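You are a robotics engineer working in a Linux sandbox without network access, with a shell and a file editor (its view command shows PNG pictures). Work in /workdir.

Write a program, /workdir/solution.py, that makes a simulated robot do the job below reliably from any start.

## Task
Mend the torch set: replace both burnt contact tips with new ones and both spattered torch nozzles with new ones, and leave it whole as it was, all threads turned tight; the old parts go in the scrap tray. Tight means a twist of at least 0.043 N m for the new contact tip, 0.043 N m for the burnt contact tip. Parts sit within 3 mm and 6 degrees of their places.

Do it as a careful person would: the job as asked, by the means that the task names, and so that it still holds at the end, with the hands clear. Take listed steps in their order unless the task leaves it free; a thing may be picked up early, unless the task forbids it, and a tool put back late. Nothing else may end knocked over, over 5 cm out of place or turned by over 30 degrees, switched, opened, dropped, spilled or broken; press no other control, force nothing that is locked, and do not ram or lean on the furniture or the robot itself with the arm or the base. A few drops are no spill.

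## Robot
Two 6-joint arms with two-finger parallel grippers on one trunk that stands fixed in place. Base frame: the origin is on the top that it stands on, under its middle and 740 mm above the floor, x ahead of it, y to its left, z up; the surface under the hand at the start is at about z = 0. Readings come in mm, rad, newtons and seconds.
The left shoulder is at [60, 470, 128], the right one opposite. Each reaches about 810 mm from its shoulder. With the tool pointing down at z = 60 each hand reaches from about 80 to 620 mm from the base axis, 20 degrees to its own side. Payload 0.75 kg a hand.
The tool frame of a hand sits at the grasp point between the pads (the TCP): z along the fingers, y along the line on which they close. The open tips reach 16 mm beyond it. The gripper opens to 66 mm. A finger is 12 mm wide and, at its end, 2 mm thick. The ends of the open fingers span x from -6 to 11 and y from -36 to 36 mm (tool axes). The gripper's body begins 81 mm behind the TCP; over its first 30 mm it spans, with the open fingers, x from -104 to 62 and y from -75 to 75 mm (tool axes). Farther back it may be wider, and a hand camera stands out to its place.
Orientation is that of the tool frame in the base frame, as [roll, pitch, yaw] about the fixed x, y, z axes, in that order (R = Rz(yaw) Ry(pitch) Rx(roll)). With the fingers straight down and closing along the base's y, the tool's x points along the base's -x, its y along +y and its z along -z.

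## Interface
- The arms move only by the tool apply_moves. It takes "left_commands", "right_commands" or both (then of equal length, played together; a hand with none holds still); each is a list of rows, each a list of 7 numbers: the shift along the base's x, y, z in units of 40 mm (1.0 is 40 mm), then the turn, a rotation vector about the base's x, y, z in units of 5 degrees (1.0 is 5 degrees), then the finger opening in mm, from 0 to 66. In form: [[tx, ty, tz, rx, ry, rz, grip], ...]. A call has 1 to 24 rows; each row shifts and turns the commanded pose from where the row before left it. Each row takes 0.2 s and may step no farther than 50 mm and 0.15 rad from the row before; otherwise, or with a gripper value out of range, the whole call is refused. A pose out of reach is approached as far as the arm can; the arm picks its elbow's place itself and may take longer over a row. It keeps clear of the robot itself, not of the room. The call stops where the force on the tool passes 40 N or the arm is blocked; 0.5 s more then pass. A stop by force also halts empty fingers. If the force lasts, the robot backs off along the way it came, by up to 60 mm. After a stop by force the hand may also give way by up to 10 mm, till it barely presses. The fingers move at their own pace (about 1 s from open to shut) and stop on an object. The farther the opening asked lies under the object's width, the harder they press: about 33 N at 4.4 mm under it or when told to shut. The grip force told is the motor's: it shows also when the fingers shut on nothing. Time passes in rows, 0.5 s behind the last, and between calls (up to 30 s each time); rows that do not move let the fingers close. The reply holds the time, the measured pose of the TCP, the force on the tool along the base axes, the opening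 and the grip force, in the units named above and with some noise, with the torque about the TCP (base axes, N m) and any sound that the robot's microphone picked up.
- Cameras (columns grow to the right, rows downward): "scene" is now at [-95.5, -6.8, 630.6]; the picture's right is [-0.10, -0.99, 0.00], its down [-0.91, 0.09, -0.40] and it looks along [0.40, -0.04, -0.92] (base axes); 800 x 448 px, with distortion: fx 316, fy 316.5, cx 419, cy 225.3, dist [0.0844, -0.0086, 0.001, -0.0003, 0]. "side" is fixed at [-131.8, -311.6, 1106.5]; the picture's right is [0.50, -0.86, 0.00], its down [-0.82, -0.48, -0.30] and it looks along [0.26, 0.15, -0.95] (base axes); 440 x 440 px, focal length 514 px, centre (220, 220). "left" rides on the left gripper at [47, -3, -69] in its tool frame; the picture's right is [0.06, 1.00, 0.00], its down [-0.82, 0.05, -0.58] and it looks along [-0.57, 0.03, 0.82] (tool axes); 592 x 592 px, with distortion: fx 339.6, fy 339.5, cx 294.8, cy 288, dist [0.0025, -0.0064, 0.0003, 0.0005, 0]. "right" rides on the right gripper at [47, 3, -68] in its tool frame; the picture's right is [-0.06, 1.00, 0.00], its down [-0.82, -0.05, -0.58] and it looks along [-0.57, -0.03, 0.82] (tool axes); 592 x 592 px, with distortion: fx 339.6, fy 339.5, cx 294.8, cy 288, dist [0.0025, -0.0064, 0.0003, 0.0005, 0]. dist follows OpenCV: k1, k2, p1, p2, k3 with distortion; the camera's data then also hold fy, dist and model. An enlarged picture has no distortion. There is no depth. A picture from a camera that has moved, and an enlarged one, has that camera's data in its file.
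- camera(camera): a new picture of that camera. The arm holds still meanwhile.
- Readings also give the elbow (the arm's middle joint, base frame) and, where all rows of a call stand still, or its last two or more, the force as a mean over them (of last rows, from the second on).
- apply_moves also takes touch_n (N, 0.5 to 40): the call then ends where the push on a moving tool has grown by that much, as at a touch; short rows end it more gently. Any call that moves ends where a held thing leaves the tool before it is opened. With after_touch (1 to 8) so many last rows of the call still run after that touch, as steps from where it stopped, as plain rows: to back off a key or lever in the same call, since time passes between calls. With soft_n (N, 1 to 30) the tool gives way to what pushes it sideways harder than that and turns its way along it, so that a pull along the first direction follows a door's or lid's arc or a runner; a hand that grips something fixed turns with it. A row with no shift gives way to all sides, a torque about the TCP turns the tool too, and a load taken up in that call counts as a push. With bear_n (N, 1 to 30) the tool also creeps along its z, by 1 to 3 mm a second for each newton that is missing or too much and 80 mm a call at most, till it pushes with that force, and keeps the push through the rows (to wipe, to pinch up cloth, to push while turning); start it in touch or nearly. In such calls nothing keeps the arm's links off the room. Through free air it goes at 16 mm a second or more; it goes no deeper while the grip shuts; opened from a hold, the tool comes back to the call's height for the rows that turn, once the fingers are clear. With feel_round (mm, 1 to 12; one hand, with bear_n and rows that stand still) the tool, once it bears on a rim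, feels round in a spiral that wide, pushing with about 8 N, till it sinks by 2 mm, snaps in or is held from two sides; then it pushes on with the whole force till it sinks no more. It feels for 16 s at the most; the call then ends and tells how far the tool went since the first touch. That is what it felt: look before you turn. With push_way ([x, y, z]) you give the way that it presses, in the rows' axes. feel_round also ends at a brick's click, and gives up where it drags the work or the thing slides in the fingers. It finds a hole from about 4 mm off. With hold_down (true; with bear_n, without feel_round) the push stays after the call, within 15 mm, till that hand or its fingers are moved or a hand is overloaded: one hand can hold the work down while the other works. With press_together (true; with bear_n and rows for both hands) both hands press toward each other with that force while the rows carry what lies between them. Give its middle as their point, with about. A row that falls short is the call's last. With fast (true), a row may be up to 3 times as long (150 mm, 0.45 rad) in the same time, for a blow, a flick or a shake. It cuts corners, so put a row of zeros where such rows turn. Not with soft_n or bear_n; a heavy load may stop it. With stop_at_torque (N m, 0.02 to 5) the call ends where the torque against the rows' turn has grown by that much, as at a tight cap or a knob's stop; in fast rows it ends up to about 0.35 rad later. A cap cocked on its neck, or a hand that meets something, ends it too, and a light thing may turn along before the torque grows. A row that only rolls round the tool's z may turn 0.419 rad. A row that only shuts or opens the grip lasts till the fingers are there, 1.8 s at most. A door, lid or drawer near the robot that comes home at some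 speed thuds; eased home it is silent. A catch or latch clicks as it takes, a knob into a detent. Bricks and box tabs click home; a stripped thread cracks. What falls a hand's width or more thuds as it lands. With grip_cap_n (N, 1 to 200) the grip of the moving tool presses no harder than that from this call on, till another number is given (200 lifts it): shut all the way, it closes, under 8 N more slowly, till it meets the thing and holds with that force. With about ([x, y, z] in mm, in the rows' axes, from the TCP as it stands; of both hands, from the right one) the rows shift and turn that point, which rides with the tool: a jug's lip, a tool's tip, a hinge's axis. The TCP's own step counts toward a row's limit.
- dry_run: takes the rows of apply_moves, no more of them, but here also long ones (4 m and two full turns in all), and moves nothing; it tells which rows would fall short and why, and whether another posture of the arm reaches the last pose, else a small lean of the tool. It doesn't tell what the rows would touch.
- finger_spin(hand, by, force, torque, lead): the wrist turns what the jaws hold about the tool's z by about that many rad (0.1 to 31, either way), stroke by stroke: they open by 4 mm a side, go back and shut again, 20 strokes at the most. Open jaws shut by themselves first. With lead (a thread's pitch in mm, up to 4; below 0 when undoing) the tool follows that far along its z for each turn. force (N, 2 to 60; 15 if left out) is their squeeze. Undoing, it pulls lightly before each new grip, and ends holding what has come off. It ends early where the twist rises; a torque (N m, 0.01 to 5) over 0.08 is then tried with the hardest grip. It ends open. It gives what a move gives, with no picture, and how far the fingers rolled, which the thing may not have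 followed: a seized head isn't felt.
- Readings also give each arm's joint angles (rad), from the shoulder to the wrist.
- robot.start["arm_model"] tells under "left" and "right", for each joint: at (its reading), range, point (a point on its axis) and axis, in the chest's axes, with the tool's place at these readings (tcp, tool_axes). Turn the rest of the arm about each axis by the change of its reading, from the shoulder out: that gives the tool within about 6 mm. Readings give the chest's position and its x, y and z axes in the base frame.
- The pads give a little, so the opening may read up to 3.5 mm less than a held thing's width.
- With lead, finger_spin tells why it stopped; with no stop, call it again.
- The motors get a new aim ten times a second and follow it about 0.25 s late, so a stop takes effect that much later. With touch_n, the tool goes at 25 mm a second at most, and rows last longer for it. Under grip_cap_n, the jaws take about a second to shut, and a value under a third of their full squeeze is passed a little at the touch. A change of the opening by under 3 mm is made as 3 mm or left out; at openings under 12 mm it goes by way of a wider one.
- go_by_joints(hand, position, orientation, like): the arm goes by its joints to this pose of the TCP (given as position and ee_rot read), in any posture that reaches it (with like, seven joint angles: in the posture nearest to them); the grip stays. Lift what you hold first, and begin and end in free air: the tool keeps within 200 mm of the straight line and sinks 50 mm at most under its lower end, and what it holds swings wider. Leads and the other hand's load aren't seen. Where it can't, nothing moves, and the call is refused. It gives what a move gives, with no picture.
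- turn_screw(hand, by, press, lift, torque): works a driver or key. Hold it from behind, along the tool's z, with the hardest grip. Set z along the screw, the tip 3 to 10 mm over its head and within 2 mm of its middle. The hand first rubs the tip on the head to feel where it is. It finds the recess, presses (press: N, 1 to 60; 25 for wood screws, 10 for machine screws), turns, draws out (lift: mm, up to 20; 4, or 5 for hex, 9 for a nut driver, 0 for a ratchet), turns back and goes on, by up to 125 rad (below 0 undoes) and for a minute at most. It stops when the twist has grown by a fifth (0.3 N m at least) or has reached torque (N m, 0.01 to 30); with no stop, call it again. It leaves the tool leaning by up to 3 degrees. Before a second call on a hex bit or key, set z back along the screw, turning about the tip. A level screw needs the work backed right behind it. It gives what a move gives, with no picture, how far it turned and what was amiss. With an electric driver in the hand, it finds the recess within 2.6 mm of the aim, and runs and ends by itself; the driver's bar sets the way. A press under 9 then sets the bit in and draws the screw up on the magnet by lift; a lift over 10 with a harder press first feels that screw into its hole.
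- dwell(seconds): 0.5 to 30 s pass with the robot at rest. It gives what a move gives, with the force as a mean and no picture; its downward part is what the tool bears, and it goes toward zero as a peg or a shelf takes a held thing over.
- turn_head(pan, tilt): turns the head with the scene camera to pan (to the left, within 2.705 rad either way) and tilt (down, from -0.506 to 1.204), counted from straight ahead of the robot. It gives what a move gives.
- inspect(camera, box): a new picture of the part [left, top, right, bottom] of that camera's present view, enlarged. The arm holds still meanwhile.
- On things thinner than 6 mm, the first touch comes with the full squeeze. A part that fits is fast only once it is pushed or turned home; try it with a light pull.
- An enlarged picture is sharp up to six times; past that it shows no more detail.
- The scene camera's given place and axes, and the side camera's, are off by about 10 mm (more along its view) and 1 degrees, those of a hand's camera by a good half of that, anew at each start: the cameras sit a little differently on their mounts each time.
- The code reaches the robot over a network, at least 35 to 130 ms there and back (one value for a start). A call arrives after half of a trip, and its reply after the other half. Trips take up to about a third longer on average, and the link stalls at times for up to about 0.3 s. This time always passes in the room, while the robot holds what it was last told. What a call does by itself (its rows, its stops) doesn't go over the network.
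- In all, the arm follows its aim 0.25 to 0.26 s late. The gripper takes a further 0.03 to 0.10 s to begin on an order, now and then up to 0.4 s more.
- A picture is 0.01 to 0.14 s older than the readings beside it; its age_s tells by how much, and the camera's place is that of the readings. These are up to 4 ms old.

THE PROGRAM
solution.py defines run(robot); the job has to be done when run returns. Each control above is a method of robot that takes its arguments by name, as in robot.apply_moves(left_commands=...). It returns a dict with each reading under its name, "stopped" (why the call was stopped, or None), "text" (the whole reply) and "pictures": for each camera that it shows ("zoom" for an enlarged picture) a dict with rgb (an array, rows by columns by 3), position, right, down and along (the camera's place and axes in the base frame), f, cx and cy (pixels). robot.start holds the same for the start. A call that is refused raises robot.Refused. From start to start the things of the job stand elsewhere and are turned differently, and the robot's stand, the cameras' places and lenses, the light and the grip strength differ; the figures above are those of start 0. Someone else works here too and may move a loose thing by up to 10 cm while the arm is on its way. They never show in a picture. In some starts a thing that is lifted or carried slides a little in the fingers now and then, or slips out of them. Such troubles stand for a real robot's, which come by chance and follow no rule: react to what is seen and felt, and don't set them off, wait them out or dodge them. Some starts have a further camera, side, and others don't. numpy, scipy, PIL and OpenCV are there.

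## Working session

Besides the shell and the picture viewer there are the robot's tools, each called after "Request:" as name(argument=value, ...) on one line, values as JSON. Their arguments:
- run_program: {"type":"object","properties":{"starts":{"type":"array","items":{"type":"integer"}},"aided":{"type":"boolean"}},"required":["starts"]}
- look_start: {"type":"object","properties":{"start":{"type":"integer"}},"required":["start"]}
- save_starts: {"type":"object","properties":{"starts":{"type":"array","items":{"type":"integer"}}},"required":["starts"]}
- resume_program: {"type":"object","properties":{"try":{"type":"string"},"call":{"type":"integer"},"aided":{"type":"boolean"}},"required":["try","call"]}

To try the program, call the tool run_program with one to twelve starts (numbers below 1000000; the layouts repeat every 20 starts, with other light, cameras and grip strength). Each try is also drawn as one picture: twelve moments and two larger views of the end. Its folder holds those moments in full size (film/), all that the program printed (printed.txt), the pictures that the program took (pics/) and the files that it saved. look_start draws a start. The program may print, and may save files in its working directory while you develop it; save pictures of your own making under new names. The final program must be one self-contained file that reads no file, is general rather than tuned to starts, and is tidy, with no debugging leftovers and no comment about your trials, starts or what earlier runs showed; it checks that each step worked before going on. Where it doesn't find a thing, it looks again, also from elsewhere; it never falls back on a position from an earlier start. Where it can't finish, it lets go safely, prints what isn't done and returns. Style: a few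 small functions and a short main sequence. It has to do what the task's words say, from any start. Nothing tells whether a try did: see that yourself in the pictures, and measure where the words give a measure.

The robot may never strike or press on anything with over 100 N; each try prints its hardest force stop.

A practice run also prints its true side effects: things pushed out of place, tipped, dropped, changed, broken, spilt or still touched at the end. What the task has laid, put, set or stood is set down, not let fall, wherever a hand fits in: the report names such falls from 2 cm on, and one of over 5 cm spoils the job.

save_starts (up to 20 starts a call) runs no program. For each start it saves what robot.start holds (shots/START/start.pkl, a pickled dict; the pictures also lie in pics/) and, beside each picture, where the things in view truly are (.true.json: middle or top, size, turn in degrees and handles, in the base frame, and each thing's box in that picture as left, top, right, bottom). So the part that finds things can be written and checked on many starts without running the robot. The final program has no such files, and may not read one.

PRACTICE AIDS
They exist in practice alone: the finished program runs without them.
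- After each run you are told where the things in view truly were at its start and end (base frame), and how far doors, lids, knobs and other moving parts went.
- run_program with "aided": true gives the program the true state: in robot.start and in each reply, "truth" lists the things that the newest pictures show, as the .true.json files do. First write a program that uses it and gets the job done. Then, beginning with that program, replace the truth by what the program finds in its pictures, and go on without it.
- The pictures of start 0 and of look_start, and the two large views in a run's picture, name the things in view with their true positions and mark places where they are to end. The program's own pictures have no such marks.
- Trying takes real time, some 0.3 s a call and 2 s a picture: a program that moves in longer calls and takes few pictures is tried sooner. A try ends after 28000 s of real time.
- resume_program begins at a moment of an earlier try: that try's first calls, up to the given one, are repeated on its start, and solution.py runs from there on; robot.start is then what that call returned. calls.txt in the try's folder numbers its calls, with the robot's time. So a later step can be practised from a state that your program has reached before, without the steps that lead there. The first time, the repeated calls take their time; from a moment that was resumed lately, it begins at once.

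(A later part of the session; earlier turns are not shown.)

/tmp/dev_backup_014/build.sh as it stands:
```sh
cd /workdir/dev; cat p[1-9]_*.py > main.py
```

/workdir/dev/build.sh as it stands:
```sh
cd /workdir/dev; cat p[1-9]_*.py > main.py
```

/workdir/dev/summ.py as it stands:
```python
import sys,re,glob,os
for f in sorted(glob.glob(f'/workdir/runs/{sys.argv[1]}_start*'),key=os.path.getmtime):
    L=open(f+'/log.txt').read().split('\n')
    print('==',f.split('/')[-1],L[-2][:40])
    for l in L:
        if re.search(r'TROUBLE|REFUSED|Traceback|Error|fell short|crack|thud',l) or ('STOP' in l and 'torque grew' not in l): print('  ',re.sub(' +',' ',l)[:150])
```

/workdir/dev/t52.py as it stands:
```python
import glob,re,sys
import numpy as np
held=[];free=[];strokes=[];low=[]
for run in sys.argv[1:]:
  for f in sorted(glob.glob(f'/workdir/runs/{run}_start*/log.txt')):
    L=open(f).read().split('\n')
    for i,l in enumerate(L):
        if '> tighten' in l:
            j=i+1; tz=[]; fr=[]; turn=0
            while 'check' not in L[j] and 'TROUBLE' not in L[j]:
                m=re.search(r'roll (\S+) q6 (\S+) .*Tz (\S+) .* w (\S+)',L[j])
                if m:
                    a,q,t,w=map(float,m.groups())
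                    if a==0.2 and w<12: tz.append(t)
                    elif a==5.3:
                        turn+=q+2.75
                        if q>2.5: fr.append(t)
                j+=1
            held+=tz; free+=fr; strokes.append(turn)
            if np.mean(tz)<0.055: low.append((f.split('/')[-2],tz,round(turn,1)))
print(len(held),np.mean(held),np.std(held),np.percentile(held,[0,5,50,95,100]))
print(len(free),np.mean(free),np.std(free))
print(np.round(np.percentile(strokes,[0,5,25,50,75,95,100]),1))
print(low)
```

Request:
run_program(starts=[7014,6014,7034,7054,7035,7039,7036,7037,7030,7025,7026,7024], aided=false)

```text
start 7014: the program ran to its end; ended at 1125 s after 688 calls; force stops 0; side effects: none; picture: runs/058_start7014/film.png
truly, at the start (base frame, mm): new contact tip middle [79.0, 23.0, 5.0], turned -30.0 degrees; new torch nozzle middle [183.0, -78.0, 23.0], turned -31.0 degrees; new contact tip middle [18.0, -235.0, 5.0], turned -176.0 degrees; new torch nozzle middle [83.0, -317.0, 27.0], turned 129.0 degrees; burnt contact tip middle [147.0, 15.0, 149.0], turned -90.0 degrees; burnt contact tip middle [147.0, -135.0, 149.0], turned -90.0 degrees; spattered torch nozzle middle [147.0, 15.0, 135.0], turned -90.0 degrees; spattered torch nozzle middle [147.0, -135.0, 135.0], turned -90.0 degrees; scrap tray top [144.0, 269.0, 4.0], turned -70.0 degrees; scrap tray middle [144.0, 269.0, 15.0], turned -70.0 degrees; tripod work light middle [99.0, 856.0, -40.0], turned 90.0 degrees
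truly, at the end (base frame, mm): new contact tip middle [147.0, 15.0, 149.0], turned 149.0 degrees; new torch nozzle middle [147.0, 15.0, 135.0], turned -33.0 degrees; new contact tip middle [147.0, -135.0, 149.0], turned -61.0 degrees; new torch nozzle middle [147.0, -135.0, 135.0], turned -23.0 degrees; burnt contact tip middle [149.0, 271.0, 20.0], turned -55.0 degrees; burnt contact tip middle [167.0, 228.0, 20.0], turned -17.0 degrees; spattered torch nozzle middle [124.0, 213.0, 34.0], turned 31.0 degrees; spattered torch nozzle middle [193.0, 285.0, 34.0], turned 121.0 degrees; scrap tray top [144.0, 269.0, 4.0], turned -70.0 degrees; scrap tray middle [144.0, 269.0, 15.0], turned -70.0 degrees; tripod work light middle [99.0, 856.0, -40.0], turned 90.0 degrees

start 6014: the program ran to its end; ended at 1044 s after 661 calls; force stops 0; side effects: none; picture: runs/058_start6014/film.png
truly, at the start (base frame, mm): new contact tip middle [79.0, 23.0, 5.0], turned -30.0 degrees; new torch nozzle middle [183.0, -78.0, 23.0], turned -31.0 degrees; new contact tip middle [18.0, -235.0, 5.0], turned -176.0 degrees; new torch nozzle middle [83.0, -317.0, 27.0], turned 129.0 degrees; burnt contact tip middle [147.0, 15.0, 149.0], turned -90.0 degrees; burnt contact tip middle [147.0, -135.0, 149.0], turned -90.0 degrees; spattered torch nozzle middle [147.0, 15.0, 135.0], turned -90.0 degrees; spattered torch nozzle middle [147.0, -135.0, 135.0], turned -90.0 degrees; scrap tray top [144.0, 269.0, 4.0], turned -70.0 degrees; scrap tray middle [144.0, 269.0, 15.0], turned -70.0 degrees; tripod work light middle [99.0, 856.0, -40.0], turned 90.0 degrees
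truly, at the end (base frame, mm): new contact tip middle [147.0, 15.0, 149.0], turned 21.0 degrees; new torch nozzle middle [147.0, 15.0, 135.0], turned -30.0 degrees; new contact tip middle [147.0, -135.0, 149.0], turned -42.0 degrees; new torch nozzle middle [147.0, -135.0, 135.0], turned -29.0 degrees; burnt contact tip middle [165.0, 229.0, 20.0], turned 39.0 degrees; burnt contact tip middle [206.0, 246.0, 20.0], turned 101.0 degrees; spattered torch nozzle middle [125.0, 215.0, 34.0], turned 32.0 degrees; spattered torch nozzle middle [178.0, 328.0, 34.0], turned -118.0 degrees; scrap tray top [144.0, 269.0, 4.0], turned -70.0 degrees; scrap tray middle [144.0, 269.0, 15.0], turned -70.0 degrees; tripod work light middle [99.0, 856.0, -40.0], turned 90.0 degrees

start 7034: the program ran to its end; ended at 1052 s after 640 calls; force stops 0; side effects: none; picture: runs/058_start7034/film.png
truly, at the start (base frame, mm): new contact tip middle [79.0, 23.0, 5.0], turned -30.0 degrees; new torch nozzle middle [183.0, -78.0, 23.0], turned -31.0 degrees; new contact tip middle [17.0, -235.0, 5.0], turned -176.0 degrees; new torch nozzle middle [83.0, -317.0, 27.0], turned 129.0 degrees; burnt contact tip middle [147.0, 15.0, 149.0], turned -90.0 degrees; burnt contact tip middle [147.0, -135.0, 149.0], turned -90.0 degrees; spattered torch nozzle middle [147.0, 15.0, 135.0], turned -90.0 degrees; spattered torch nozzle middle [147.0, -135.0, 135.0], turned -90.0 degrees; scrap tray top [144.0, 269.0, 4.0], turned -70.0 degrees; scrap tray middle [144.0, 269.0, 15.0], turned -70.0 degrees; tripod work light middle [99.0, 856.0, -40.0], turned 90.0 degrees
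truly, at the end (base frame, mm): new contact tip middle [147.0, 15.0, 149.0], turned 78.0 degrees; new torch nozzle middle [147.0, 15.0, 135.0], turned -33.0 degrees; new contact tip middle [147.0, -135.0, 149.0], turned -78.0 degrees; new torch nozzle middle [147.0, -135.0, 135.0], turned -22.0 degrees; burnt contact tip middle [194.0, 287.0, 20.0], turned -173.0 degrees; burnt contact tip middle [208.0, 244.0, 20.0], turned 11.0 degrees; spattered torch nozzle middle [124.0, 210.0, 34.0], turned 31.0 degrees; spattered torch nozzle middle [153.0, 270.0, 34.0], turned -120.0 degrees; scrap tray top [144.0, 269.0, 4.0], turned -70.0 degrees; scrap tray middle [144.0, 269.0, 15.0], turned -70.0 degrees; tripod work light middle [99.0, 856.0, -40.0], turned 90.0 degrees

start 7054: the program ran to its end; ended at 1004 s after 646 calls; force stops 0; side effects: none; picture: runs/058_start7054/film.png
truly, at the start (base frame, mm): new contact tip middle [79.0, 23.0, 5.0], turned -30.0 degrees; new torch nozzle middle [183.0, -78.0, 23.0], turned -31.0 degrees; new contact tip middle [18.0, -235.0, 5.0], turned -176.0 degrees; new torch nozzle middle [83.0, -317.0, 27.0], turned 129.0 degrees; burnt contact tip middle [147.0, 15.0, 149.0], turned -90.0 degrees; burnt contact tip middle [147.0, -135.0, 149.0], turned -90.0 degrees; spattered torch nozzle middle [147.0, 15.0, 135.0], turned -90.0 degrees; spattered torch nozzle middle [147.0, -135.0, 135.0], turned -90.0 degrees; scrap tray top [144.0, 269.0, 4.0], turned -70.0 degrees; scrap tray middle [144.0, 269.0, 15.0], turned -70.0 degrees; tripod work light middle [99.0, 856.0, -40.0], turned 90.0 degrees
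truly, at the end (base frame, mm): new contact tip middle [147.0, 15.0, 149.0], turned 0.0 degrees; new torch nozzle middle [147.0, 15.0, 135.0], turned -34.0 degrees; new contact tip middle [147.0, -135.0, 149.0], turned -62.0 degrees; new torch nozzle middle [147.0, -135.0, 135.0], turned -29.0 degrees; burnt contact tip middle [109.0, 254.0, 20.0], turned 162.0 degrees; burnt contact tip middle [209.0, 243.0, 20.0], turned 9.0 degrees; spattered torch nozzle middle [123.0, 215.0, 34.0], turned 31.0 degrees; spattered torch nozzle middle [153.0, 272.0, 34.0], turned -118.0 degrees; scrap tray top [144.0, 269.0, 4.0], turned -70.0 degrees; scrap tray middle [144.0, 269.0, 15.0], turned -70.0 degrees; tripod work light middle [99.0, 856.0, -40.0], turned 90.0 degrees

start 7035: the program ran to its end; ended at 1053 s after 654 calls; force stops 0; side effects: none; picture: runs/058_start7035/film.png
truly, at the start (base frame, mm): new contact tip middle [142.0, 44.0, 5.0], turned 131.0 degrees; new torch nozzle middle [225.0, -194.0, 13.0], turned 62.0 degrees; new contact tip middle [58.0, -305.0, 5.0], turned -167.0 degrees; new torch nozzle middle [248.0, -372.0, 13.0], turned -46.0 degrees; burnt contact tip middle [197.0, 65.0, 149.0], turned -90.0 degrees; burnt contact tip middle [197.0, -85.0, 149.0], turned -90.0 degrees; spattered torch nozzle middle [197.0, 65.0, 135.0], turned -90.0 degrees; spattered torch nozzle middle [197.0, -85.0, 135.0], turned -90.0 degrees; scrap tray top [109.0, 251.0, 4.0], turned -97.0 degrees; scrap tray middle [109.0, 251.0, 15.0], turned -97.0 degrees; torch neck leaflet middle [374.0, -10.0, 133.0], turned -85.0 degrees
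truly, at the end (base frame, mm): new contact tip middle [197.0, 65.0, 149.0], turned 135.0 degrees; new torch nozzle middle [197.0, -85.0, 135.0], turned -119.0 degrees; new contact tip middle [197.0, -85.0, 149.0], turned -42.0 degrees; new torch nozzle middle [197.0, 65.0, 135.0], turned -110.0 degrees; burnt contact tip middle [151.0, 202.0, 20.0], turned 160.0 degrees; burnt contact tip middle [59.0, 213.0, 20.0], turned 64.0 degrees; spattered torch nozzle middle [107.0, 208.0, 34.0], turned -122.0 degrees; spattered torch nozzle middle [155.0, 250.0, 34.0], turned -150.0 degrees; scrap tray top [109.0, 250.0, 4.0], turned -97.0 degrees; scrap tray middle [109.0, 250.0, 15.0], turned -97.0 degrees; tripod work light middle [149.0, 906.0, -40.0], turned 90.0 degrees
renew: the contact tip is no longer where it was
renew: the left hand does not get to the contact tip

start 7039: the program ran to its end; ended at 1030 s after 611 calls; force stops 0; side effects: none; picture: runs/058_start7039/film.png
truly, at the start (base frame, mm): new contact tip middle [206.0, -350.0, 5.0], turned 17.0 degrees; new torch nozzle middle [142.0, -58.0, 23.0], turned -50.0 degrees; new contact tip middle [165.0, -197.0, 5.0], turned -91.0 degrees; new torch nozzle middle [122.0, -170.0, 23.0], turned -2.0 degrees; burnt contact tip middle [147.0, 15.0, 149.0], turned -90.0 degrees; burnt contact tip middle [147.0, -135.0, 149.0], turned -90.0 degrees; spattered torch nozzle middle [147.0, 15.0, 135.0], turned -90.0 degrees; spattered torch nozzle middle [147.0, -135.0, 135.0], turned -90.0 degrees; scrap tray top [106.0, 256.0, 4.0], turned -79.0 degrees; tripod work light middle [99.0, 856.0, -40.0], turned 90.0 degrees
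truly, at the end (base frame, mm): new contact tip middle [147.0, -135.0, 149.0], turned -177.0 degrees; new torch nozzle middle [147.0, -135.0, 135.0], turned -58.0 degrees; new contact tip middle [147.0, 15.0, 149.0], turned -18.0 degrees; new torch nozzle middle [147.0, 15.0, 135.0], turned -176.0 degrees; burnt contact tip middle [164.0, 225.0, 20.0], turned -25.0 degrees; burnt contact tip middle [64.0, 248.0, 20.0], turned 99.0 degrees; spattered torch nozzle middle [77.0, 205.0, 34.0], turned -118.0 degrees; spattered torch nozzle middle [156.0, 267.0, 34.0], turned 122.0 degrees; scrap tray top [106.0, 256.0, 4.0], turned -79.0 degrees; tripod work light middle [99.0, 856.0, -40.0], turned 90.0 degrees; scrap tray middle [106.0, 256.0, 15.0], turned -79.0 degrees

start 7036: the program ran to its end; ended at 1145 s after 685 calls; force stops 0; side effects: none; picture: runs/058_start7036/film.png
truly, at the start (base frame, mm): new contact tip middle [216.0, -358.0, 5.0], turned -51.0 degrees; new torch nozzle middle [9.0, -96.0, 13.0], turned 101.0 degrees; new contact tip middle [48.0, -82.0, 5.0], turned 136.0 degrees; new torch nozzle middle [115.0, -136.0, 22.0], turned 113.0 degrees; burnt contact tip middle [147.0, 15.0, 149.0], turned -90.0 degrees; burnt contact tip middle [147.0, -135.0, 149.0], turned -90.0 degrees; spattered torch nozzle middle [147.0, 15.0, 135.0], turned -90.0 degrees; spattered torch nozzle middle [147.0, -135.0, 135.0], turned -90.0 degrees; scrap tray top [25.0, 247.0, 4.0], turned -85.0 degrees; torch neck leaflet middle [394.0, -162.0, 133.0], turned -75.0 degrees; tripod work light middle [99.0, 856.0, -40.0], turned 90.0 degrees
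truly, at the end (base frame, mm): new contact tip middle [147.0, -135.0, 149.0], turned 165.0 degrees; new torch nozzle middle [147.0, -135.0, 135.0], turned -72.0 degrees; new contact tip middle [147.0, 15.0, 149.0], turned 119.0 degrees; new torch nozzle middle [147.0, 15.0, 135.0], turned -45.0 degrees; burnt contact tip middle [78.0, 206.0, 20.0], turned 71.0 degrees; burnt contact tip middle [28.0, 248.0, 20.0], turned 131.0 degrees; spattered torch nozzle middle [-13.0, 195.0, 34.0], turned -116.0 degrees; spattered torch nozzle middle [77.0, 252.0, 34.0], turned -29.0 degrees; scrap tray top [25.0, 247.0, 4.0], turned -85.0 degrees; tripod work light middle [99.0, 856.0, -40.0], turned 90.0 degrees; torch neck leaflet middle [394.0, -162.0, 133.0], turned -75.0 degrees
renew: the contact tip is no longer where it was

start 7037: the program ran to its end; ended at 1011 s after 615 calls; force stops 0; side effects: none; picture: runs/058_start7037/film.png
truly, at the start (base frame, mm): new contact tip middle [66.0, -136.0, 5.0], turned 166.0 degrees; new torch nozzle middle [161.0, -86.0, 23.0], turned -73.0 degrees; new contact tip middle [36.0, -212.0, 5.0], turned 82.0 degrees; new torch nozzle middle [87.0, -70.0, 17.0], turned -123.0 degrees; burnt contact tip middle [147.0, 15.0, 149.0], turned -90.0 degrees; burnt contact tip middle [147.0, -135.0, 149.0], turned -90.0 degrees; spattered torch nozzle middle [147.0, 15.0, 135.0], turned -90.0 degrees; spattered torch nozzle middle [147.0, -135.0, 135.0], turned -90.0 degrees; scrap tray top [139.0, 227.0, 4.0], turned -128.0 degrees; tripod work light middle [99.0, 856.0, -40.0], turned 90.0 degrees; scrap tray middle [139.0, 227.0, 15.0], turned -128.0 degrees; torch neck leaflet middle [418.0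, 37.0, 133.0], turned -99.0 degrees
truly, at the end (base frame, mm): new contact tip middle [147.0, 15.0, 149.0], turned -129.0 degrees; new torch nozzle middle [147.0, 15.0, 135.0], turned 73.0 degrees; new contact tip middle [147.0, -135.0, 149.0], turned -51.0 degrees; new torch nozzle middle [147.0, -135.0, 135.0], turned -28.0 degrees; burnt contact tip middle [173.0, 266.0, 20.0], turned 37.0 degrees; burnt contact tip middle [142.0, 231.0, 20.0], turned 131.0 degrees; spattered torch nozzle middle [154.0, 167.0, 34.0], turned -88.0 degrees; spattered torch nozzle middle [211.0, 240.0, 34.0], turned -28.0 degrees; scrap tray top [139.0, 227.0, 4.0], turned -128.0 degrees; tripod work light middle [99.0, 856.0, -40.0], turned 90.0 degrees; scrap tray middle [139.0, 227.0, 15.0], turned -128.0 degrees

start 7030: the program ran to its end; ended at 957 s after 571 calls; force stops 0; side effects: none; picture: runs/058_start7030/film.png
truly, at the start (base frame, mm): new contact tip middle [277.0, -208.0, 5.0], turned 136.0 degrees; new torch nozzle middle [48.0, -102.0, 13.0], turned 86.0 degrees; new contact tip middle [315.0, -75.0, 5.0], turned -60.0 degrees; new torch nozzle middle [211.0, 26.0, 23.0], turned 88.0 degrees; burnt contact tip middle [197.0, 115.0, 149.0], turned -90.0 degrees; burnt contact tip middle [197.0, -35.0, 149.0], turned -90.0 degrees; spattered torch nozzle middle [197.0, 115.0, 135.0], turned -90.0 degrees; spattered torch nozzle middle [197.0, -35.0, 135.0], turned -90.0 degrees; scrap tray top [118.0, 263.0, 4.0], turned -61.0 degrees; torch neck leaflet middle [442.0, -22.0, 133.0], turned -90.0 degrees; scrap tray middle [118.0, 263.0, 15.0], turned -61.0 degrees
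truly, at the end (base frame, mm): new contact tip middle [197.0, -35.0, 149.0], turned -164.0 degrees; new torch nozzle middle [197.0, -35.0, 135.0], turned -65.0 degrees; new contact tip middle [197.0, 115.0, 149.0], turned -26.0 degrees; new torch nozzle middle [197.0, 115.0, 135.0], turned 44.0 degrees; burnt contact tip middle [144.0, 329.0, 20.0], turned -55.0 degrees; burnt contact tip middle [169.0, 289.0, 20.0], turned 124.0 degrees; spattered torch nozzle middle [87.0, 245.0, 34.0], turned 0.0 degrees; spattered torch nozzle middle [149.0, 229.0, 34.0], turned -28.0 degrees; scrap tray top [118.0, 263.0, 4.0], turned -61.0 degrees; scrap tray middle [118.0, 263.0, 15.0], turned -61.0 degrees

start 7025: the program ran to its end; ended at 992 s after 581 calls; force stops 0; side effects: none; picture: runs/058_start7025/film.png
truly, at the start (base frame, mm): new contact tip middle [21.0, -193.0, 5.0], turned 165.0 degrees; new torch nozzle middle [188.0, -84.0, 22.0], turned -75.0 degrees; new contact tip middle [257.0, -277.0, 5.0], turned 17.0 degrees; new torch nozzle middle [59.0, -113.0, 13.0], turned 109.0 degrees; burnt contact tip middle [147.0, 15.0, 149.0], turned -90.0 degrees; burnt contact tip middle [147.0, -135.0, 149.0], turned -90.0 degrees; spattered torch nozzle middle [147.0, 15.0, 135.0], turned -90.0 degrees; spattered torch nozzle middle [147.0, -135.0, 135.0], turned -90.0 degrees; scrap tray top [146.0, 272.0, 4.0], turned -72.0 degrees; scrap tray middle [146.0, 272.0, 15.0], turned -72.0 degrees; tripod work light middle [99.0, 856.0, -40.0], turned 90.0 degrees
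truly, at the end (base frame, mm): new contact tip middle [147.0, 15.0, 149.0], turned -73.0 degrees; new torch nozzle middle [147.0, 15.0, 135.0], turned -57.0 degrees; new contact tip middle [147.0, -135.0, 149.0], turned -42.0 degrees; new torch nozzle middle [147.0, -135.0, 135.0], turned -73.0 degrees; burnt contact tip middle [209.0, 243.0, 20.0], turned -17.0 degrees; burnt contact tip middle [109.0, 258.0, 20.0], turned 128.0 degrees; spattered torch nozzle middle [121.0, 216.0, 34.0], turned 31.0 degrees; spattered torch nozzle middle [194.0, 286.0, 34.0], turned 120.0 degrees; scrap tray top [146.0, 271.0, 4.0], turned -72.0 degrees; scrap tray middle [146.0, 271.0, 15.0], turned -72.0 degrees; tripod work light middle [99.0, 856.0, -40.0], turned 90.0 degrees

start 7026: the program ran to its end; ended at 965 s after 566 calls; force stops 0; side effects: none; picture: runs/058_start7026/film.png
truly, at the start (base frame, mm): new contact tip middle [173.0, -243.0, 5.0], turned 24.0 degrees; new torch nozzle middle [222.0, -142.0, 13.0], turned 9.0 degrees; new contact tip middle [3.0, -153.0, 5.0], turned 142.0 degrees; new torch nozzle middle [241.0, -54.0, 13.0], turned 178.0 degrees; burnt contact tip middle [147.0, 15.0, 149.0], turned -90.0 degrees; burnt contact tip middle [147.0, -135.0, 149.0], turned -90.0 degrees; spattered torch nozzle middle [147.0, 15.0, 135.0], turned -90.0 degrees; spattered torch nozzle middle [147.0, -135.0, 135.0], turned -90.0 degrees; scrap tray top [120.0, 234.0, 4.0], turned -80.0 degrees; torch neck leaflet middle [415.0, -98.0, 133.0], turned -81.0 degrees; tripod work light middle [99.0, 856.0, -40.0], turned 90.0 degrees; scrap tray middle [120.0, 234.0, 15.0], turned -80.0 degrees
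truly, at the end (base frame, mm): new contact tip middle [147.0, 15.0, 149.0], turned -83.0 degrees; new torch nozzle middle [147.0, 15.0, 135.0], turned -56.0 degrees; new contact tip middle [147.0, -135.0, 149.0], turned -111.0 degrees; new torch nozzle middle [147.0, -135.0, 135.0], turned -45.0 degrees; burnt contact tip middle [82.0, 224.0, 20.0], turned 16.0 degrees; burnt contact tip middle [91.0, 179.0, 20.0], turned 64.0 degrees; spattered torch nozzle middle [136.0, 188.0, 34.0], turned -89.0 degrees; spattered torch nozzle middle [169.0, 243.0, 34.0], turned -120.0 degrees; scrap tray top [120.0, 234.0, 4.0], turned -80.0 degrees; tripod work light middle [99.0, 856.0, -40.0], turned 90.0 degrees; scrap tray middle [120.0, 234.0, 15.0], turned -80.0 degrees

start 7024: the program ran to its end; ended at 993 s after 579 calls; force stops 0; side effects: none; picture: runs/058_start7024/film.png
truly, at the start (base frame, mm): new contact tip middle [231.0, -53.0, 5.0], turned 154.0 degrees; new torch nozzle middle [150.0, -247.0, 12.0], turned -85.0 degrees; new contact tip middle [34.0, -163.0, 5.0], turned 57.0 degrees; new torch nozzle middle [126.0, -220.0, 12.0], turned -57.0 degrees; burnt contact tip middle [147.0, 15.0, 149.0], turned -90.0 degrees; burnt contact tip middle [147.0, -135.0, 149.0], turned -90.0 degrees; spattered torch nozzle middle [147.0, 15.0, 135.0], turned -90.0 degrees; spattered torch nozzle middle [147.0, -135.0, 135.0], turned -90.0 degrees; scrap tray top [100.0, 203.0, 4.0], turned -63.0 degrees; torch neck leaflet middle [378.0, -167.0, 133.0], turned -95.0 degrees; tripod work light middle [99.0, 856.0, -40.0], turned 90.0 degrees
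truly, at the end (base frame, mm): new contact tip middle [147.0, 15.0, 149.0], turned -110.0 degrees; new torch nozzle middle [147.0, -135.0, 135.0], turned 137.0 degrees; new contact tip middle [147.0, -135.0, 149.0], turned 160.0 degrees; new torch nozzle middle [147.0, 15.0, 135.0], turned 4.0 degrees; burnt contact tip middle [39.0, 221.0, 20.0], turned 8.0 degrees; burnt contact tip middle [80.0, 141.0, 20.0], turned 67.0 degrees; spattered torch nozzle middle [161.0, 184.0, 34.0], turned -89.0 degrees; spattered torch nozzle middle [96.0, 201.0, 34.0], turned -148.0 degrees; scrap tray top [100.0, 203.0, 4.0], turned -63.0 degrees; tripod work light middle [99.0, 856.0, -40.0], turned 90.0 degrees; torch neck leaflet middle [378.0, -167.0, 133.0], turned -95.0 degrees
```

```bash
cd /workdir/dev; for r in 056 057 058; do python summ.py $r | grep -v "force on the tool changed\|it sank and bears\|no hand fits" | awk '/^==/{h=$0; next} {if(h){print h; h=""} print}' | cut -c1-130; done; python t52.py 056 057 058 | tail -8; cp main.py final_v3.py; df -h /workdir | tail -1
```

```text
== 056_start7000 602 t1003  END real 973
   255 t429 STOP stopped in row 8 (right hand): the held thing left the tool; the commanded pose is now the measured one
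   255 t429 TEXT heard: thud
   256 t430 TROUBLE glide the right arm stopped in row 8 (right hand): the held thing left the tool
== 056_start7006 579 t1006  END real 1002
   433 t754 TROUBLE pick the nozzle is no longer where it was
== 056_start7009 610 t991  END real 990
   253 t421 STOP stopped in row 6 (right hand): the held thing left the tool; the commanded pose is now the measured one
   253 t421 TEXT heard: thud
   254 t421 TROUBLE glide the right arm stopped in row 6 (right hand): the held thing left the tool
== 056_start7005 596 t1006  END real 967
   344 t583 TROUBLE pick the contact tip is no longer where it was
== 056_start7001 622 t994  END real 987
   559 t894 TROUBLE pick the nozzle is no longer where it was
   614 t980 STOP stopped in row 8 (left hand): the force on the tool passed its limit at 49 N (the readings are from after the sto
   615 t981 TROUBLE glide the left arm stopped in row 8 (left hand): the force on the tool passed its limit at 49 N (the readings 
== 057_start7019 686 t1144  END real 1144
   514 t860 STOP stopped in row 8 (right hand): the held thing left the tool; the commanded pose is now the measured one
   514 t860 TEXT heard: thud
   515 t860 TROUBLE glide the right arm stopped in row 8 (right hand): the held thing left the tool
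== 057_start7014 811 t1189  END real 1176
   405 t639 TROUBLE grab the left hand does not get to the contact tip
   474 t687 TROUBLE grab the right hand does not get to the contact tip
== 058_start7035 654 t1053  END real 1367
   260 t429 TROUBLE pick the contact tip is no longer where it was
   394 t634 TROUBLE grab the left hand does not get to the contact tip
== 058_start7036 685 t1145  END real 1471
   379 t638 TROUBLE pick the contact tip is no longer where it was
148 0.0747972972972973 0.027050243406872957 [-0.05  0.03  0.08  0.11  0.15]
221 0.01416289592760181 0.02177321777845624
[18.9 19.1 19.2 19.4 20.1 24.  29.9]
[('056_start7001', [0.03, -0.05], 19.5), ('056_start7006', [0.03, 0.07], 20.1), ('057_start7018', [0.05, 0.05], 19.1), ('058_start6014', [0.0, 0.0, 0.06], 29.9), ('058_start6014', [0.04, 0.03], 20.3), ('058_start7024', [0.03, 0.07], 19.2), ('058_start7030', [0.08, 0.02], 19.3)]
/dev/vda        252G   38G   44G  46% /
```

```bash
cd /workdir/dev && sh build.sh && cmp main.py final_v3.py && echo same; python3 t53.py; awk 'length>120' main.py | wc -l; wc -l main.py; grep -n "open(\|import \|print(" main.py
```

```text
same
unused def __init__
unused def __init__
unused def __init__
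unused def __init__
unused var _ 324
unused var _ 1206
unused var _ 1260
unused var _ 1282
unused var _ 1297
unused var _ 1332
unused var _ 1342
unused var _ 217
unused var _ 380
unused var _ 405
unused var _ 405
unused var _ 423
unused var _ 423
unused var _ 674
unused var _ 683
unused var _ 1377
unused var _ 1377
unused var _ 588
unused var _ 655
unused var _ 932
unused var _ 273
unused var _ 594
unused var _ 399
0
1455 main.py
9:from collections import namedtuple
10:from itertools import islice, product
12:import cv2
13:import numpy as np
14:from numpy.linalg import inv, norm
15:from scipy.ndimage import gaussian_filter1d
16:from scipy.optimize import least_squares
17:from scipy.spatial.transform import Rotation
694:    def open(self, opening):
892:        arm.open(66)
1016:            return print(f'Not done: an old {kind.name} has slipped and is not to be found.')
1135:    arm.open(grasp.opening)
1152:    arm.open(max(grasp.opening, 36))
1179:    arm.open(max(arm.reading('width'), 2 * (arm.load.kind if arm.load else TIP).radius) + 10)
1310:    arm.open(66)
1313:    arm.open(opening)
1326:    arm.open(20)
1380:    left.open(66)
1442:            print(f'{step.__name__}: {trouble}')
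1455:        print(f'Not done: {step.__name__} the {side} {kind.name}.')
```

```bash
cd /workdir/dev && sed -n 1,420p main.py
```

```text
"""Mends the torch set.

The old nozzles are pulled off and the old contact tips unscrewed, and all go into the scrap tray.
Each new part is picked from the table, turned upright, lined up over its neck in the pictures of
the free hand and the head, and then screwed or pushed home from above.

Poses are 4 x 4 matrices in mm. The torch fixture is the reference for the cameras and the arms.
"""
from collections import namedtuple
from itertools import islice, product

import cv2
import numpy as np
from numpy.linalg import inv, norm
from scipy.ndimage import gaussian_filter1d
from scipy.optimize import least_squares
from scipy.spatial.transform import Rotation


class Trouble(Exception):
    """A step did not work out."""


# ---------------------------------------------------------------- poses

def pose(p=(0, 0, 0), R=np.eye(3)):
    T = np.zeros(np.broadcast_shapes(np.shape(p)[:-1], np.shape(R)[:-2]) + (4, 4))
    T[..., :3, :3], T[..., :3, 3], T[..., 3, 3] = R, p, 1
    return T


def shift(x=0, y=0, z=0):
    return pose((x, y, z))


def twist(v):
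    """The pose for a shift v[:3] and a rotation vector v[3:]."""
    v = np.asarray(v, float)
    R = Rotation.from_rotvec(v[..., 3:].reshape(-1, 3)).as_matrix()
    return pose(v[..., :3], R.reshape(v.shape[:-1] + (3, 3)))


def untwist(T):
    return np.r_[T[:3, 3], Rotation.from_matrix(T[:3, :3]).as_rotvec()]


def turn(axis, radians):
    return twist(np.multiply.outer(radians, np.eye(6)[3 + 'xyz'.index(axis)]))


def turned(axis, degrees):
    return turn(axis, np.radians(degrees))


def moved(T, points):
    return points @ np.swapaxes(T[..., :3, :3], -1, -2) + T[..., None, :3, 3]


def line(start, end, count):
    """count poses on the straight way from start to end, start left out."""
    return start @ twist(np.outer(np.arange(1, count + 1) / count, untwist(inv(start) @ end)))


def apart(a, b):
    return norm(a[..., :3, 3] - b[..., :3, 3], axis=-1)


def angle(a, b):
    cosine = ((a[..., :3, :3] * b[..., :3, :3]).sum((-1, -2)) - 1) / 2
    return np.arccos(np.clip(cosine, -1, 1))


def along(T):
    """The pose with T's place and z axis whose x axis is level."""
    x, y, z = T[:3, 2]
    return pose(T[:3, 3]) @ turn('z', np.arctan2(x, -y)) @ turn('x', np.arccos(np.clip(z, -1, 1)))


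def upright(T):
    return abs(T[2, 2]) > 0.8


def squared(T):
    """A loose part's pose with its x axis level: quite upright, upside down or flat if it nearly is."""
    if upright(T):
        return pose(T[:3, 3]) @ turned('x', 0 if T[2, 2] > 0 else 180)
    return along(T) @ turn('x', np.arcsin(T[2, 2]) if abs(T[2, 2]) < 0.12 else 0)


def aimed(azimuth, pitch):
    """A tool that points to azimuth, pitch degrees below level, with its camera on top."""
    return turned('z', azimuth) @ turned('y', 90 + pitch) @ turned('z', 180)


# ---------------------------------------------------------------- shapes
# A body, for finding a thing in pictures, is a list of (convex point cloud, tint).
# A solid, for keeping clear of it, is a rounded box: (pose, half sizes, radius).

TEAL, DARK, BURNT, BRASS, COPPER, YELLOW, WHITE, GREEN, OTHER = range(1, 10)


def lathe(*profile):
    a = np.linspace(0, 2 * np.pi, 48, endpoint=False)
    return np.vstack([np.c_[r * np.cos(a), r * np.sin(a), 0 * a + z] for r, z in profile])


def cuboid(low, high, step=16):
    axes = [np.linspace(a, b, int((b - a) / step) + 2) for a, b in zip(low, high)]
    grid = np.stack(np.meshgrid(*axes), -1).reshape(-1, 3)
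    return grid[(np.isclose(grid, low) | np.isclose(grid, high)).any(1)]


def placed(T, body):
    return [(moved(T, cloud), tint) for cloud, tint in body]


def block(T, low, high):
    return T @ pose(np.add(low, high) / 2), np.subtract(high, low) / 2, 0


def rod(start, end, radius):
    way = np.subtract(end, start)
    T = along(pose(np.add(start, end) / 2, np.outer(way / norm(way), (0, 0, 1))))
    return T, np.array([0, 0, norm(way) / 2]), radius


def rods(T, table):
    return [rod(*moved(T, np.array(ends)), radius) for *ends, radius in table]


def distance(solid, points):
    T, half, radius = solid
    d = abs((points - T[:3, 3]) @ T[:3, :3]) - half
    return norm(np.maximum(d, 0), axis=-1) + np.minimum(d.max(-1), 0) - radius


def clearance(solids, points, margins=0):
    """How far each set of points, less their margins, stays from the solids."""
    return np.min([(distance(solid, points) - margins).min(-1) for solid in solids], 0)


def finger(opening, *sections):
    """Points on both fingers from sections (z, lowest x, highest x, inner y, outer y)."""
    return [np.array([(x, side * (opening / 2 + y), z) for z, *ends in sections
                      for x in np.linspace(*ends[:2], 3) for y in ends[2:]]) for side in (-1, 1)]


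FINGER_END = (16.3, -1.4, 8.6, -0.1, 1.6)
FINGER_MIDDLE = (-30, -18.2, 17.7, 4.65, 22.2)
FINGER_ROOT = (-55, -27, 30, 5, 30)
FINGER_SECTIONS = [*np.linspace(FINGER_END, FINGER_MIDDLE, 12), *np.linspace(FINGER_MIDDLE, FINGER_ROOT, 4)]
HAND_BLOCKS = [((-27, -75, -110), (30, 75, -81)), ((30, -12, -102), (64, 12, -70)),
               ((-112, -23, -148), (-27, 23, -100)), ((-35, -35, -215), (35, 35, -110))]
HAND_POINTS = np.vstack([cuboid(*corners) for corners in HAND_BLOCKS])
HAND_SOLIDS = [block(np.eye(4), *corners) for corners in HAND_BLOCKS]

# A part's pose is at its middle with z toward the nose. On a neck, its middle is at the height `entry` as it
# starts to go on, at `seat` where the fit gets close, at `loose` when it rests there, and at `home` when it is fast.
# To pick it up, the fingertips pass its axis by `depth`, at one of the `offsets` along it and leaning about it
# by one of the `rolls`; standing, it is taken at `waist`. `new` and `old` are its bodies.
Kind = namedtuple('Kind', 'name length radius entry seat loose home depth offsets rolls waist new old')
Part = namedtuple('Part', 'kind body pose')
STUB = lathe((2.9, -16), (3.85, -13.8), (3.85, -8))
BARREL = lathe((5, -8), (5, 10), (3, 16))
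SKIRT = lathe((12, -30), (12.5, -29.5), (12.5, -8))
MUZZLE = lathe((12.5, -8), (12.5, 13.7), (10.05, 30))
TIP = Kind('contact tip', 32, 5, 157, 157, 153, 149, 4.4, (3,), (0, -10, 10), 3,
           [(STUB, COPPER), (BARREL, COPPER)], [(STUB, COPPER), (BARREL, BURNT)])
NOZZLE = Kind('nozzle', 60, 12.5, 195, 153, 147, 135, 9.5, (0, -18, 9), (0, -20, 20), -6,
              [(np.vstack([SKIRT, MUZZLE]), COPPER)], [(SKIRT, COPPER), (MUZZLE, BURNT)])

TABLE = ((-2000, -2000, -100), (2000, 2000, 0))
WALL = ((10, -2000, 0), (100, 2000, 2000))
PLATE = ((-39, -128.8, 0), (48.7, 128.8, 11))
CLAMP = ((2.5, -19.4, 11), (47.3, 19.4, 39.5))
NECK = [(lathe((11.5, 94.3), (11.5, 105)), DARK), (lathe((8.85, 105), (8.85, 121.8), (7.9, 122.8)), BRASS),
        (lathe((6.7, 122.8), (6.7, 140.5), (6.2, 141)), BRASS)]
NECK_RODS = [((25, 0, 40), (0, 0, 85), 13), ((0, 0, 85), (0, 0, 112), 11.5), ((0, 0, 112), (0, 0, 136), 7)]
TRAY = ((-95, -95, 0), (95, 95, 30))
TRAY_FLOOR = ((-95, -95, 0), (95, 95, 4))
HOLDER = ((-60, -50, 0), (60, 50, 14))
HOLDER_PEGS = [((x, -20, 0), (x, -20, 25), 9) for x in (-30, 30)]
ROBOT_SOLIDS = [rod((0, 0, -20), (0, 0, 28), 50), rod((-5, 0, 60), (-170, 0, 640), 30),
                *(rod((60, y, 0), (60, y, 110), 68) for y in (-470, 470)),
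                *(rod((60, y, -90), (60, y, -80), 130) for y in (-470, 470))]


def part_solid(part, spare=0):
    return part.pose, np.array([0, 0, part.kind.length / 2 - part.kind.radius / 2]), part.kind.radius + spare


def part_points(part, spare=0):
    radius, end = part.kind.radius + spare, part.kind.length / 2 + spare
    return moved(part.pose, lathe(*((radius, z) for z in np.linspace(-end, end, 5)))[::6])


# ---------------------------------------------------------------- seeing

ROOM_COLOUR, MAT_COLOUR = np.float32([(85, 90, 81), (102, 120, 104)])


def stated_pose(picture):
    axes = np.c_[picture['right'], picture['down'], picture['along']]
    return pose(picture['position'], Rotation.from_matrix(axes).as_matrix())


def chroma(rgb):
    """Each pixel's brightness, and its red and its blue beyond its green."""
    r, g, b = np.moveaxis(cv2.GaussianBlur(rgb, (0, 0), 0.8), 2, 0)
    light = r + g + b + 30
    return light, (r - g) / light, (b - g) / light


def white_balance(picture):
    """The gains that free a camera of its colour cast. The greenest part of the picture is taken as the mat."""
    rgb = np.asarray(picture['rgb'], np.float32)
    _, red, blue = chroma(rgb * ROOM_COLOUR / rgb.mean((0, 1)))
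    green = -np.maximum(red, blue)
    gains = MAT_COLOUR / rgb[green >= np.percentile(green, 87)].mean(0)
    return gains / gains.mean()


def tint_maps(rgb):
    """For each tint, how much each pixel belongs to it (0 to 1), judged against the green mat."""
    light, red, blue = chroma(rgb)
    mat = (red < -0.012) & (blue < 0.008) & (red + blue < -0.035) & (light > 200)
    if mat.mean() > 0.1:
        red, blue = red - np.median(red[mat]) - 0.045, blue - np.median(blue[mat]) - 0.04
    scores = {TEAL: np.minimum(blue - red - 0.032, light / 2000 - 0.04) / 0.025,
              DARK: np.log(215 / light) / 0.4,
              BURNT: np.minimum(np.log(240 / light) / 0.4, (red + 0.012) / 0.015),
              BRASS: (red - blue - 0.065) / 0.035,
              COPPER: np.minimum(red - 0.05, red + blue + 0.04) / 0.02,
              YELLOW: np.minimum(-blue - 0.1, -red - blue - 0.045) / 0.02,
              WHITE: np.minimum(red + 0.025, light / 5000 - 0.075) / 0.012,
              GREEN: np.minimum(-0.015 - np.maximum(red, blue), light / 5000 - 0.03) / 0.01}
    return {tint: 0.5 + 0.5 * np.tanh(score) for tint, score in scores.items()}


def sample(image, uv):
    uv = np.clip(uv, -1e4, 1e4).astype(np.float32)
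    return cv2.remap(image, uv[..., 0], uv[..., 1], cv2.INTER_LINEAR)


class View:
    """An undistorted picture from the camera pose T. cover holds convex clouds that hide what is behind them."""

    def __init__(self, picture, T, cover=()):
        self.T, self.cover = T, list(cover)
        self.f = np.array([picture['f'], picture.get('fy', picture['f'])])
        self.centre = np.array([picture['cx'], picture['cy']])
        self.rgb = np.asarray(picture['rgb'], np.float32)
        if 'dist' in picture:
            lens = np.vstack([np.c_[np.diag(self.f), self.centre], (0, 0, 1)])
            self.rgb = cv2.undistort(self.rgb, lens, np.array(picture['dist'], float))
        self.tints = tint_maps(self.rgb)

    def project(self, points):
        q = (points - self.T[:3, 3]) @ self.T[:3, :3]
        return q[..., :2] / np.maximum(q[..., 2:], 1) * self.f + self.centre

    def depth(self, points):
        return (points - self.T[:3, 3]) @ self.T[:3, 2]

    def on_table(self, uv):
        way = np.c_[(uv - self.centre) / self.f, np.ones(len(uv))] @ self.T[:3, :3].T
        return self.T[:3, 3] - way * self.T[2, 3] / np.minimum(way[:, 2:], -0.05)

    def before(self, body):
        """The cover, cut off at the plane that holds the body's long axis and faces the camera."""
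        if not body:
            return self.cover
        points = np.vstack([cloud for cloud, _ in body])
        centre, axis = points.mean(0), np.linalg.eigh(np.cov(points.T))[1][:, -1]
        facing = np.cross(axis, np.cross(self.T[:3, 3] - centre, axis))
        return [cloud[(cloud - centre) @ facing > 0] for cloud in self.cover]

    def paint(self, body):
        """A picture of the body's tints and the cover, and the corners of each piece's outline."""
        label, rims = np.zeros(self.rgb.shape[:2], np.uint8), []
        for cloud, tint in body + [(cloud, OTHER) for cloud in self.before(body)]:
            cloud = cloud[self.depth(cloud) > 8]
            if len(cloud) > 2:
                rim = cloud[cv2.convexHull(self.project(cloud).astype(np.float32), returnPoints=False)[:, 0]]
                cv2.fillConvexPoly(label, np.int32(self.project(rim) * 16), tint, shift=4)
                rims.append((rim, tint))
        return label, rims


def outline(view, body, T, spacing=4):
    """Points (in the body's frame) on the visible outline of a body at T, their picture normals and tints."""
    label, rims = view.paint(placed(T, body))
    found = [np.zeros((0, 6))]
    for rim, tint in rims:
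        if tint != OTHER:
            ahead = np.roll(rim, -1, 0)
            edge = view.project(ahead) - view.project(rim)
            length = norm(edge, axis=1)
            end = np.cumsum(length)
            walked = np.arange(spacing / 2, end[-1], spacing)
            k = np.searchsorted(end, walked)
            back = ((end[k] - walked) / length[k])[:, None]
            normals = edge[k, ::-1] * (1, -1) / length[k, None]
            found.append(np.c_[rim[k] * back + ahead[k] * (1 - back), normals, 0 * k + tint])
    found = np.vstack(found)
    uv = view.project(found[:, :3])
    shown = ((uv > 6) & (uv < np.array(label.shape[::-1]) - 7)).all(1)
    found, uv = found[shown], uv[shown]
    inner, outer = (label[tuple(np.int32(uv + d * found[:, 3:5] + 0.5).T[::-1])] for d in (-2.5, 2.5))
    found = found[(inner == found[:, 5]) & (outer != inner) & (outer != OTHER)]
    return moved(inv(T), found[:, :3]), found[:, 3:5], found[:, 5].astype(int)


def tint_at(maps, uv, tints):
    values = np.zeros(uv.shape[:2], np.float32)
    for tint in np.unique(tints):
        values[tints == tint] = sample(maps[tint], uv[tints == tint])
    return values


def search(view, body, T, sigma):
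    """A coarse twist of T that lays the body's outline on the picture, by sampling ever more narrowly."""
    rng, mean, spread = np.random.default_rng(0), np.zeros(6), 1.5 * np.diag(sigma) ** 2
    for _ in range(7):
        points, normals, tints = outline(view, body, T @ twist(mean), 7)
        if len(points) < 8:
            break
        trials = rng.multivariate_normal(mean, spread, 500)
        uv = np.swapaxes(view.project(moved(T @ twist(trials), points)), 0, 1)
        blur = float(np.clip(0.35 * np.median(uv.std(1)), 1.5, 12))
        soft = {tint: cv2.GaussianBlur(view.tints[tint], (0, 0), blur) for tint in np.unique(tints)}
        step = normals[:, None] * blur
        score = (tint_at(soft, uv - step, tints) - tint_at(soft, uv + step, tints)).mean(0)
        best = trials[np.argsort(0.002 * ((trials / sigma) ** 2).sum(1) - score)[:20]]
        mean, spread = best.mean(0), 0.85 * np.cov(best.T) + 0.15 * spread
    return mean


def edges(view, uv, normals, tints, reach):
    """How many pixels along each normal the tint ends, and how clearly (0 to 1)."""
    t = np.arange(-reach - 4, reach + 4.1, 0.5)
    lines = uv[:, None] + t[:, None] * normals[:, None]
    drop = -9 * gaussian_filter1d(tint_at(view.tints, lines, tints), 3, axis=1, order=1)
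    k = (drop * np.exp(-0.5 * (t / reach) ** 2))[:, 8:-8].argmax(1) + 8
    contrast = norm(gaussian_filter1d(sample(view.rgb, lines), 2, axis=1, order=1), axis=2)
    weight = contrast ** 3 * np.exp(-0.5 * ((t - t[k, None]) / 2) ** 2) + 1e-9
    return weight @ t / weight.sum(1), np.clip(2 * drop[np.arange(len(k)), k] - 0.3, 0, 1)


def fit(views, body, T, sigma, coarse=True):
    """The pose near T (sigma: mm and degrees, in T's axes) at which the body's outline fits the views,
    and the share of the outline that was found there."""
    sigma = np.r_[sigma[:3], np.radians(sigma[3:])] + 1e-4
    v = search(views[0], body, T, sigma) if coarse else np.zeros(6)
    for reach in (14, 10, 7, 5, 3, 3):
        rows = [np.zeros((0, 8))]
        for view in views:
            points, normals, tints = outline(view, body, T @ twist(v))
            if len(points):
                uv = view.project(moved(T @ twist(v + np.vstack([np.zeros(6), np.diag(sigma) / 100])), points))
                slopes = 100 * ((uv[1:] - uv[0]) * normals).sum(2).T
                rows.append(np.column_stack([slopes, *edges(view, uv[0], normals, tints, reach)]))
        rows = np.vstack(rows)
        if len(rows) < 20:
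            return T, 0
        slopes, miss, strength, step = rows[:, :6], rows[:, 6], rows[:, 7], np.zeros(6)
        for scale in reach * np.array([1, 0.6, 0.4, 0.3, 0.3]):
            weighted = slopes.T * strength / (scale + (miss - slopes @ step) ** 2 / scale) ** 2
            step = np.linalg.solve(weighted @ slopes + np.eye(6), weighted @ miss - v / sigma)
        v = v + step * sigma
    return T @ twist(v), np.mean((strength > 0.3) & (abs(miss - slopes @ step) < 1.5))


def clearest(fits):
    return max(fits, key=lambda found: found[1])


def ripple(view, T):
    """The logarithm of how much more a tip at T is rippled where its thread should be than at its nose."""
    x, y, _ = (inv(T) @ view.T)[:3, 3]
    strips = np.stack(np.meshgrid(3.5, (-2, 0, 2), np.r_[-14:-6.5:50j, 6.5:14:50j]), -1).reshape(6, 50, 3)
    light = np.log(sample(view.rgb, view.project(moved(T @ turn('z', np.arctan2(y, x)), strips))).sum(-1) + 30)
    thread, nose = abs(gaussian_filter1d(light, 1.5, order=2)).reshape(3, 2, 50).mean((0, 2)) + 1e-6
    return np.log(thread / nose)


def fit_loose(view, part):
    """The pose of a lying or standing part near the given one, either way round, and its share."""
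    sigma = (5, 5, 2, 2, 2, 0) if upright(part.pose) else (5, 2.5, 6, 5, 8, 0)
    fits = [fit([view], part.body, part.pose @ turned('y', degrees), sigma) for degrees in (0, 180)]
    scores = [share + (0.05 * ripple(view, T) if part.kind is TIP else 0) for T, share in fits]
    T, share = fits[int(scores[1] > scores[0] + 0.02)]
    return squared(T), share


def coverage(view, body, T):
    """How much of the visible area of a body at T shows the body's tints."""
    label = view.paint(placed(T, body))[0]
    return sum(view.tints[tint][label == tint].sum() for tint in {tint for _, tint in body}) / max(
        np.count_nonzero((label > 0) & (label != OTHER)), 1)


def regions(tint_map):
    """The connected regions of a tint as arrays of pixels (column, row), the largest first."""
    _, label, stats, _ = cv2.connectedComponentsWithStats(np.uint8(tint_map > 0.5))
    areas = stats[:, cv2.CC_STAT_AREA]
    return [np.argwhere(label == k)[:, ::-1].astype(np.int32) for k in np.argsort(-areas) if k and areas[k] > 300]


def find_top(view):
    """The lowest and the highest x and y of the green table top."""
    for pixels in regions(view.tints[GREEN]):
        ends = np.percentile(view.on_table(pixels)[:, :2], (0.1, 99.9), axis=0)
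        return ends.clip([(-200, -750), (560, 540)], [(-60, -540), (750, 750)])
    raise Trouble('the table is not in sight')


def patches(view, top, tint, size, height, least):
    """Level poses (x lengthwise) of rectangles of one tint at a height over the table top, the clearest first."""
    cell = max(1.5, size[1] / 20)
```

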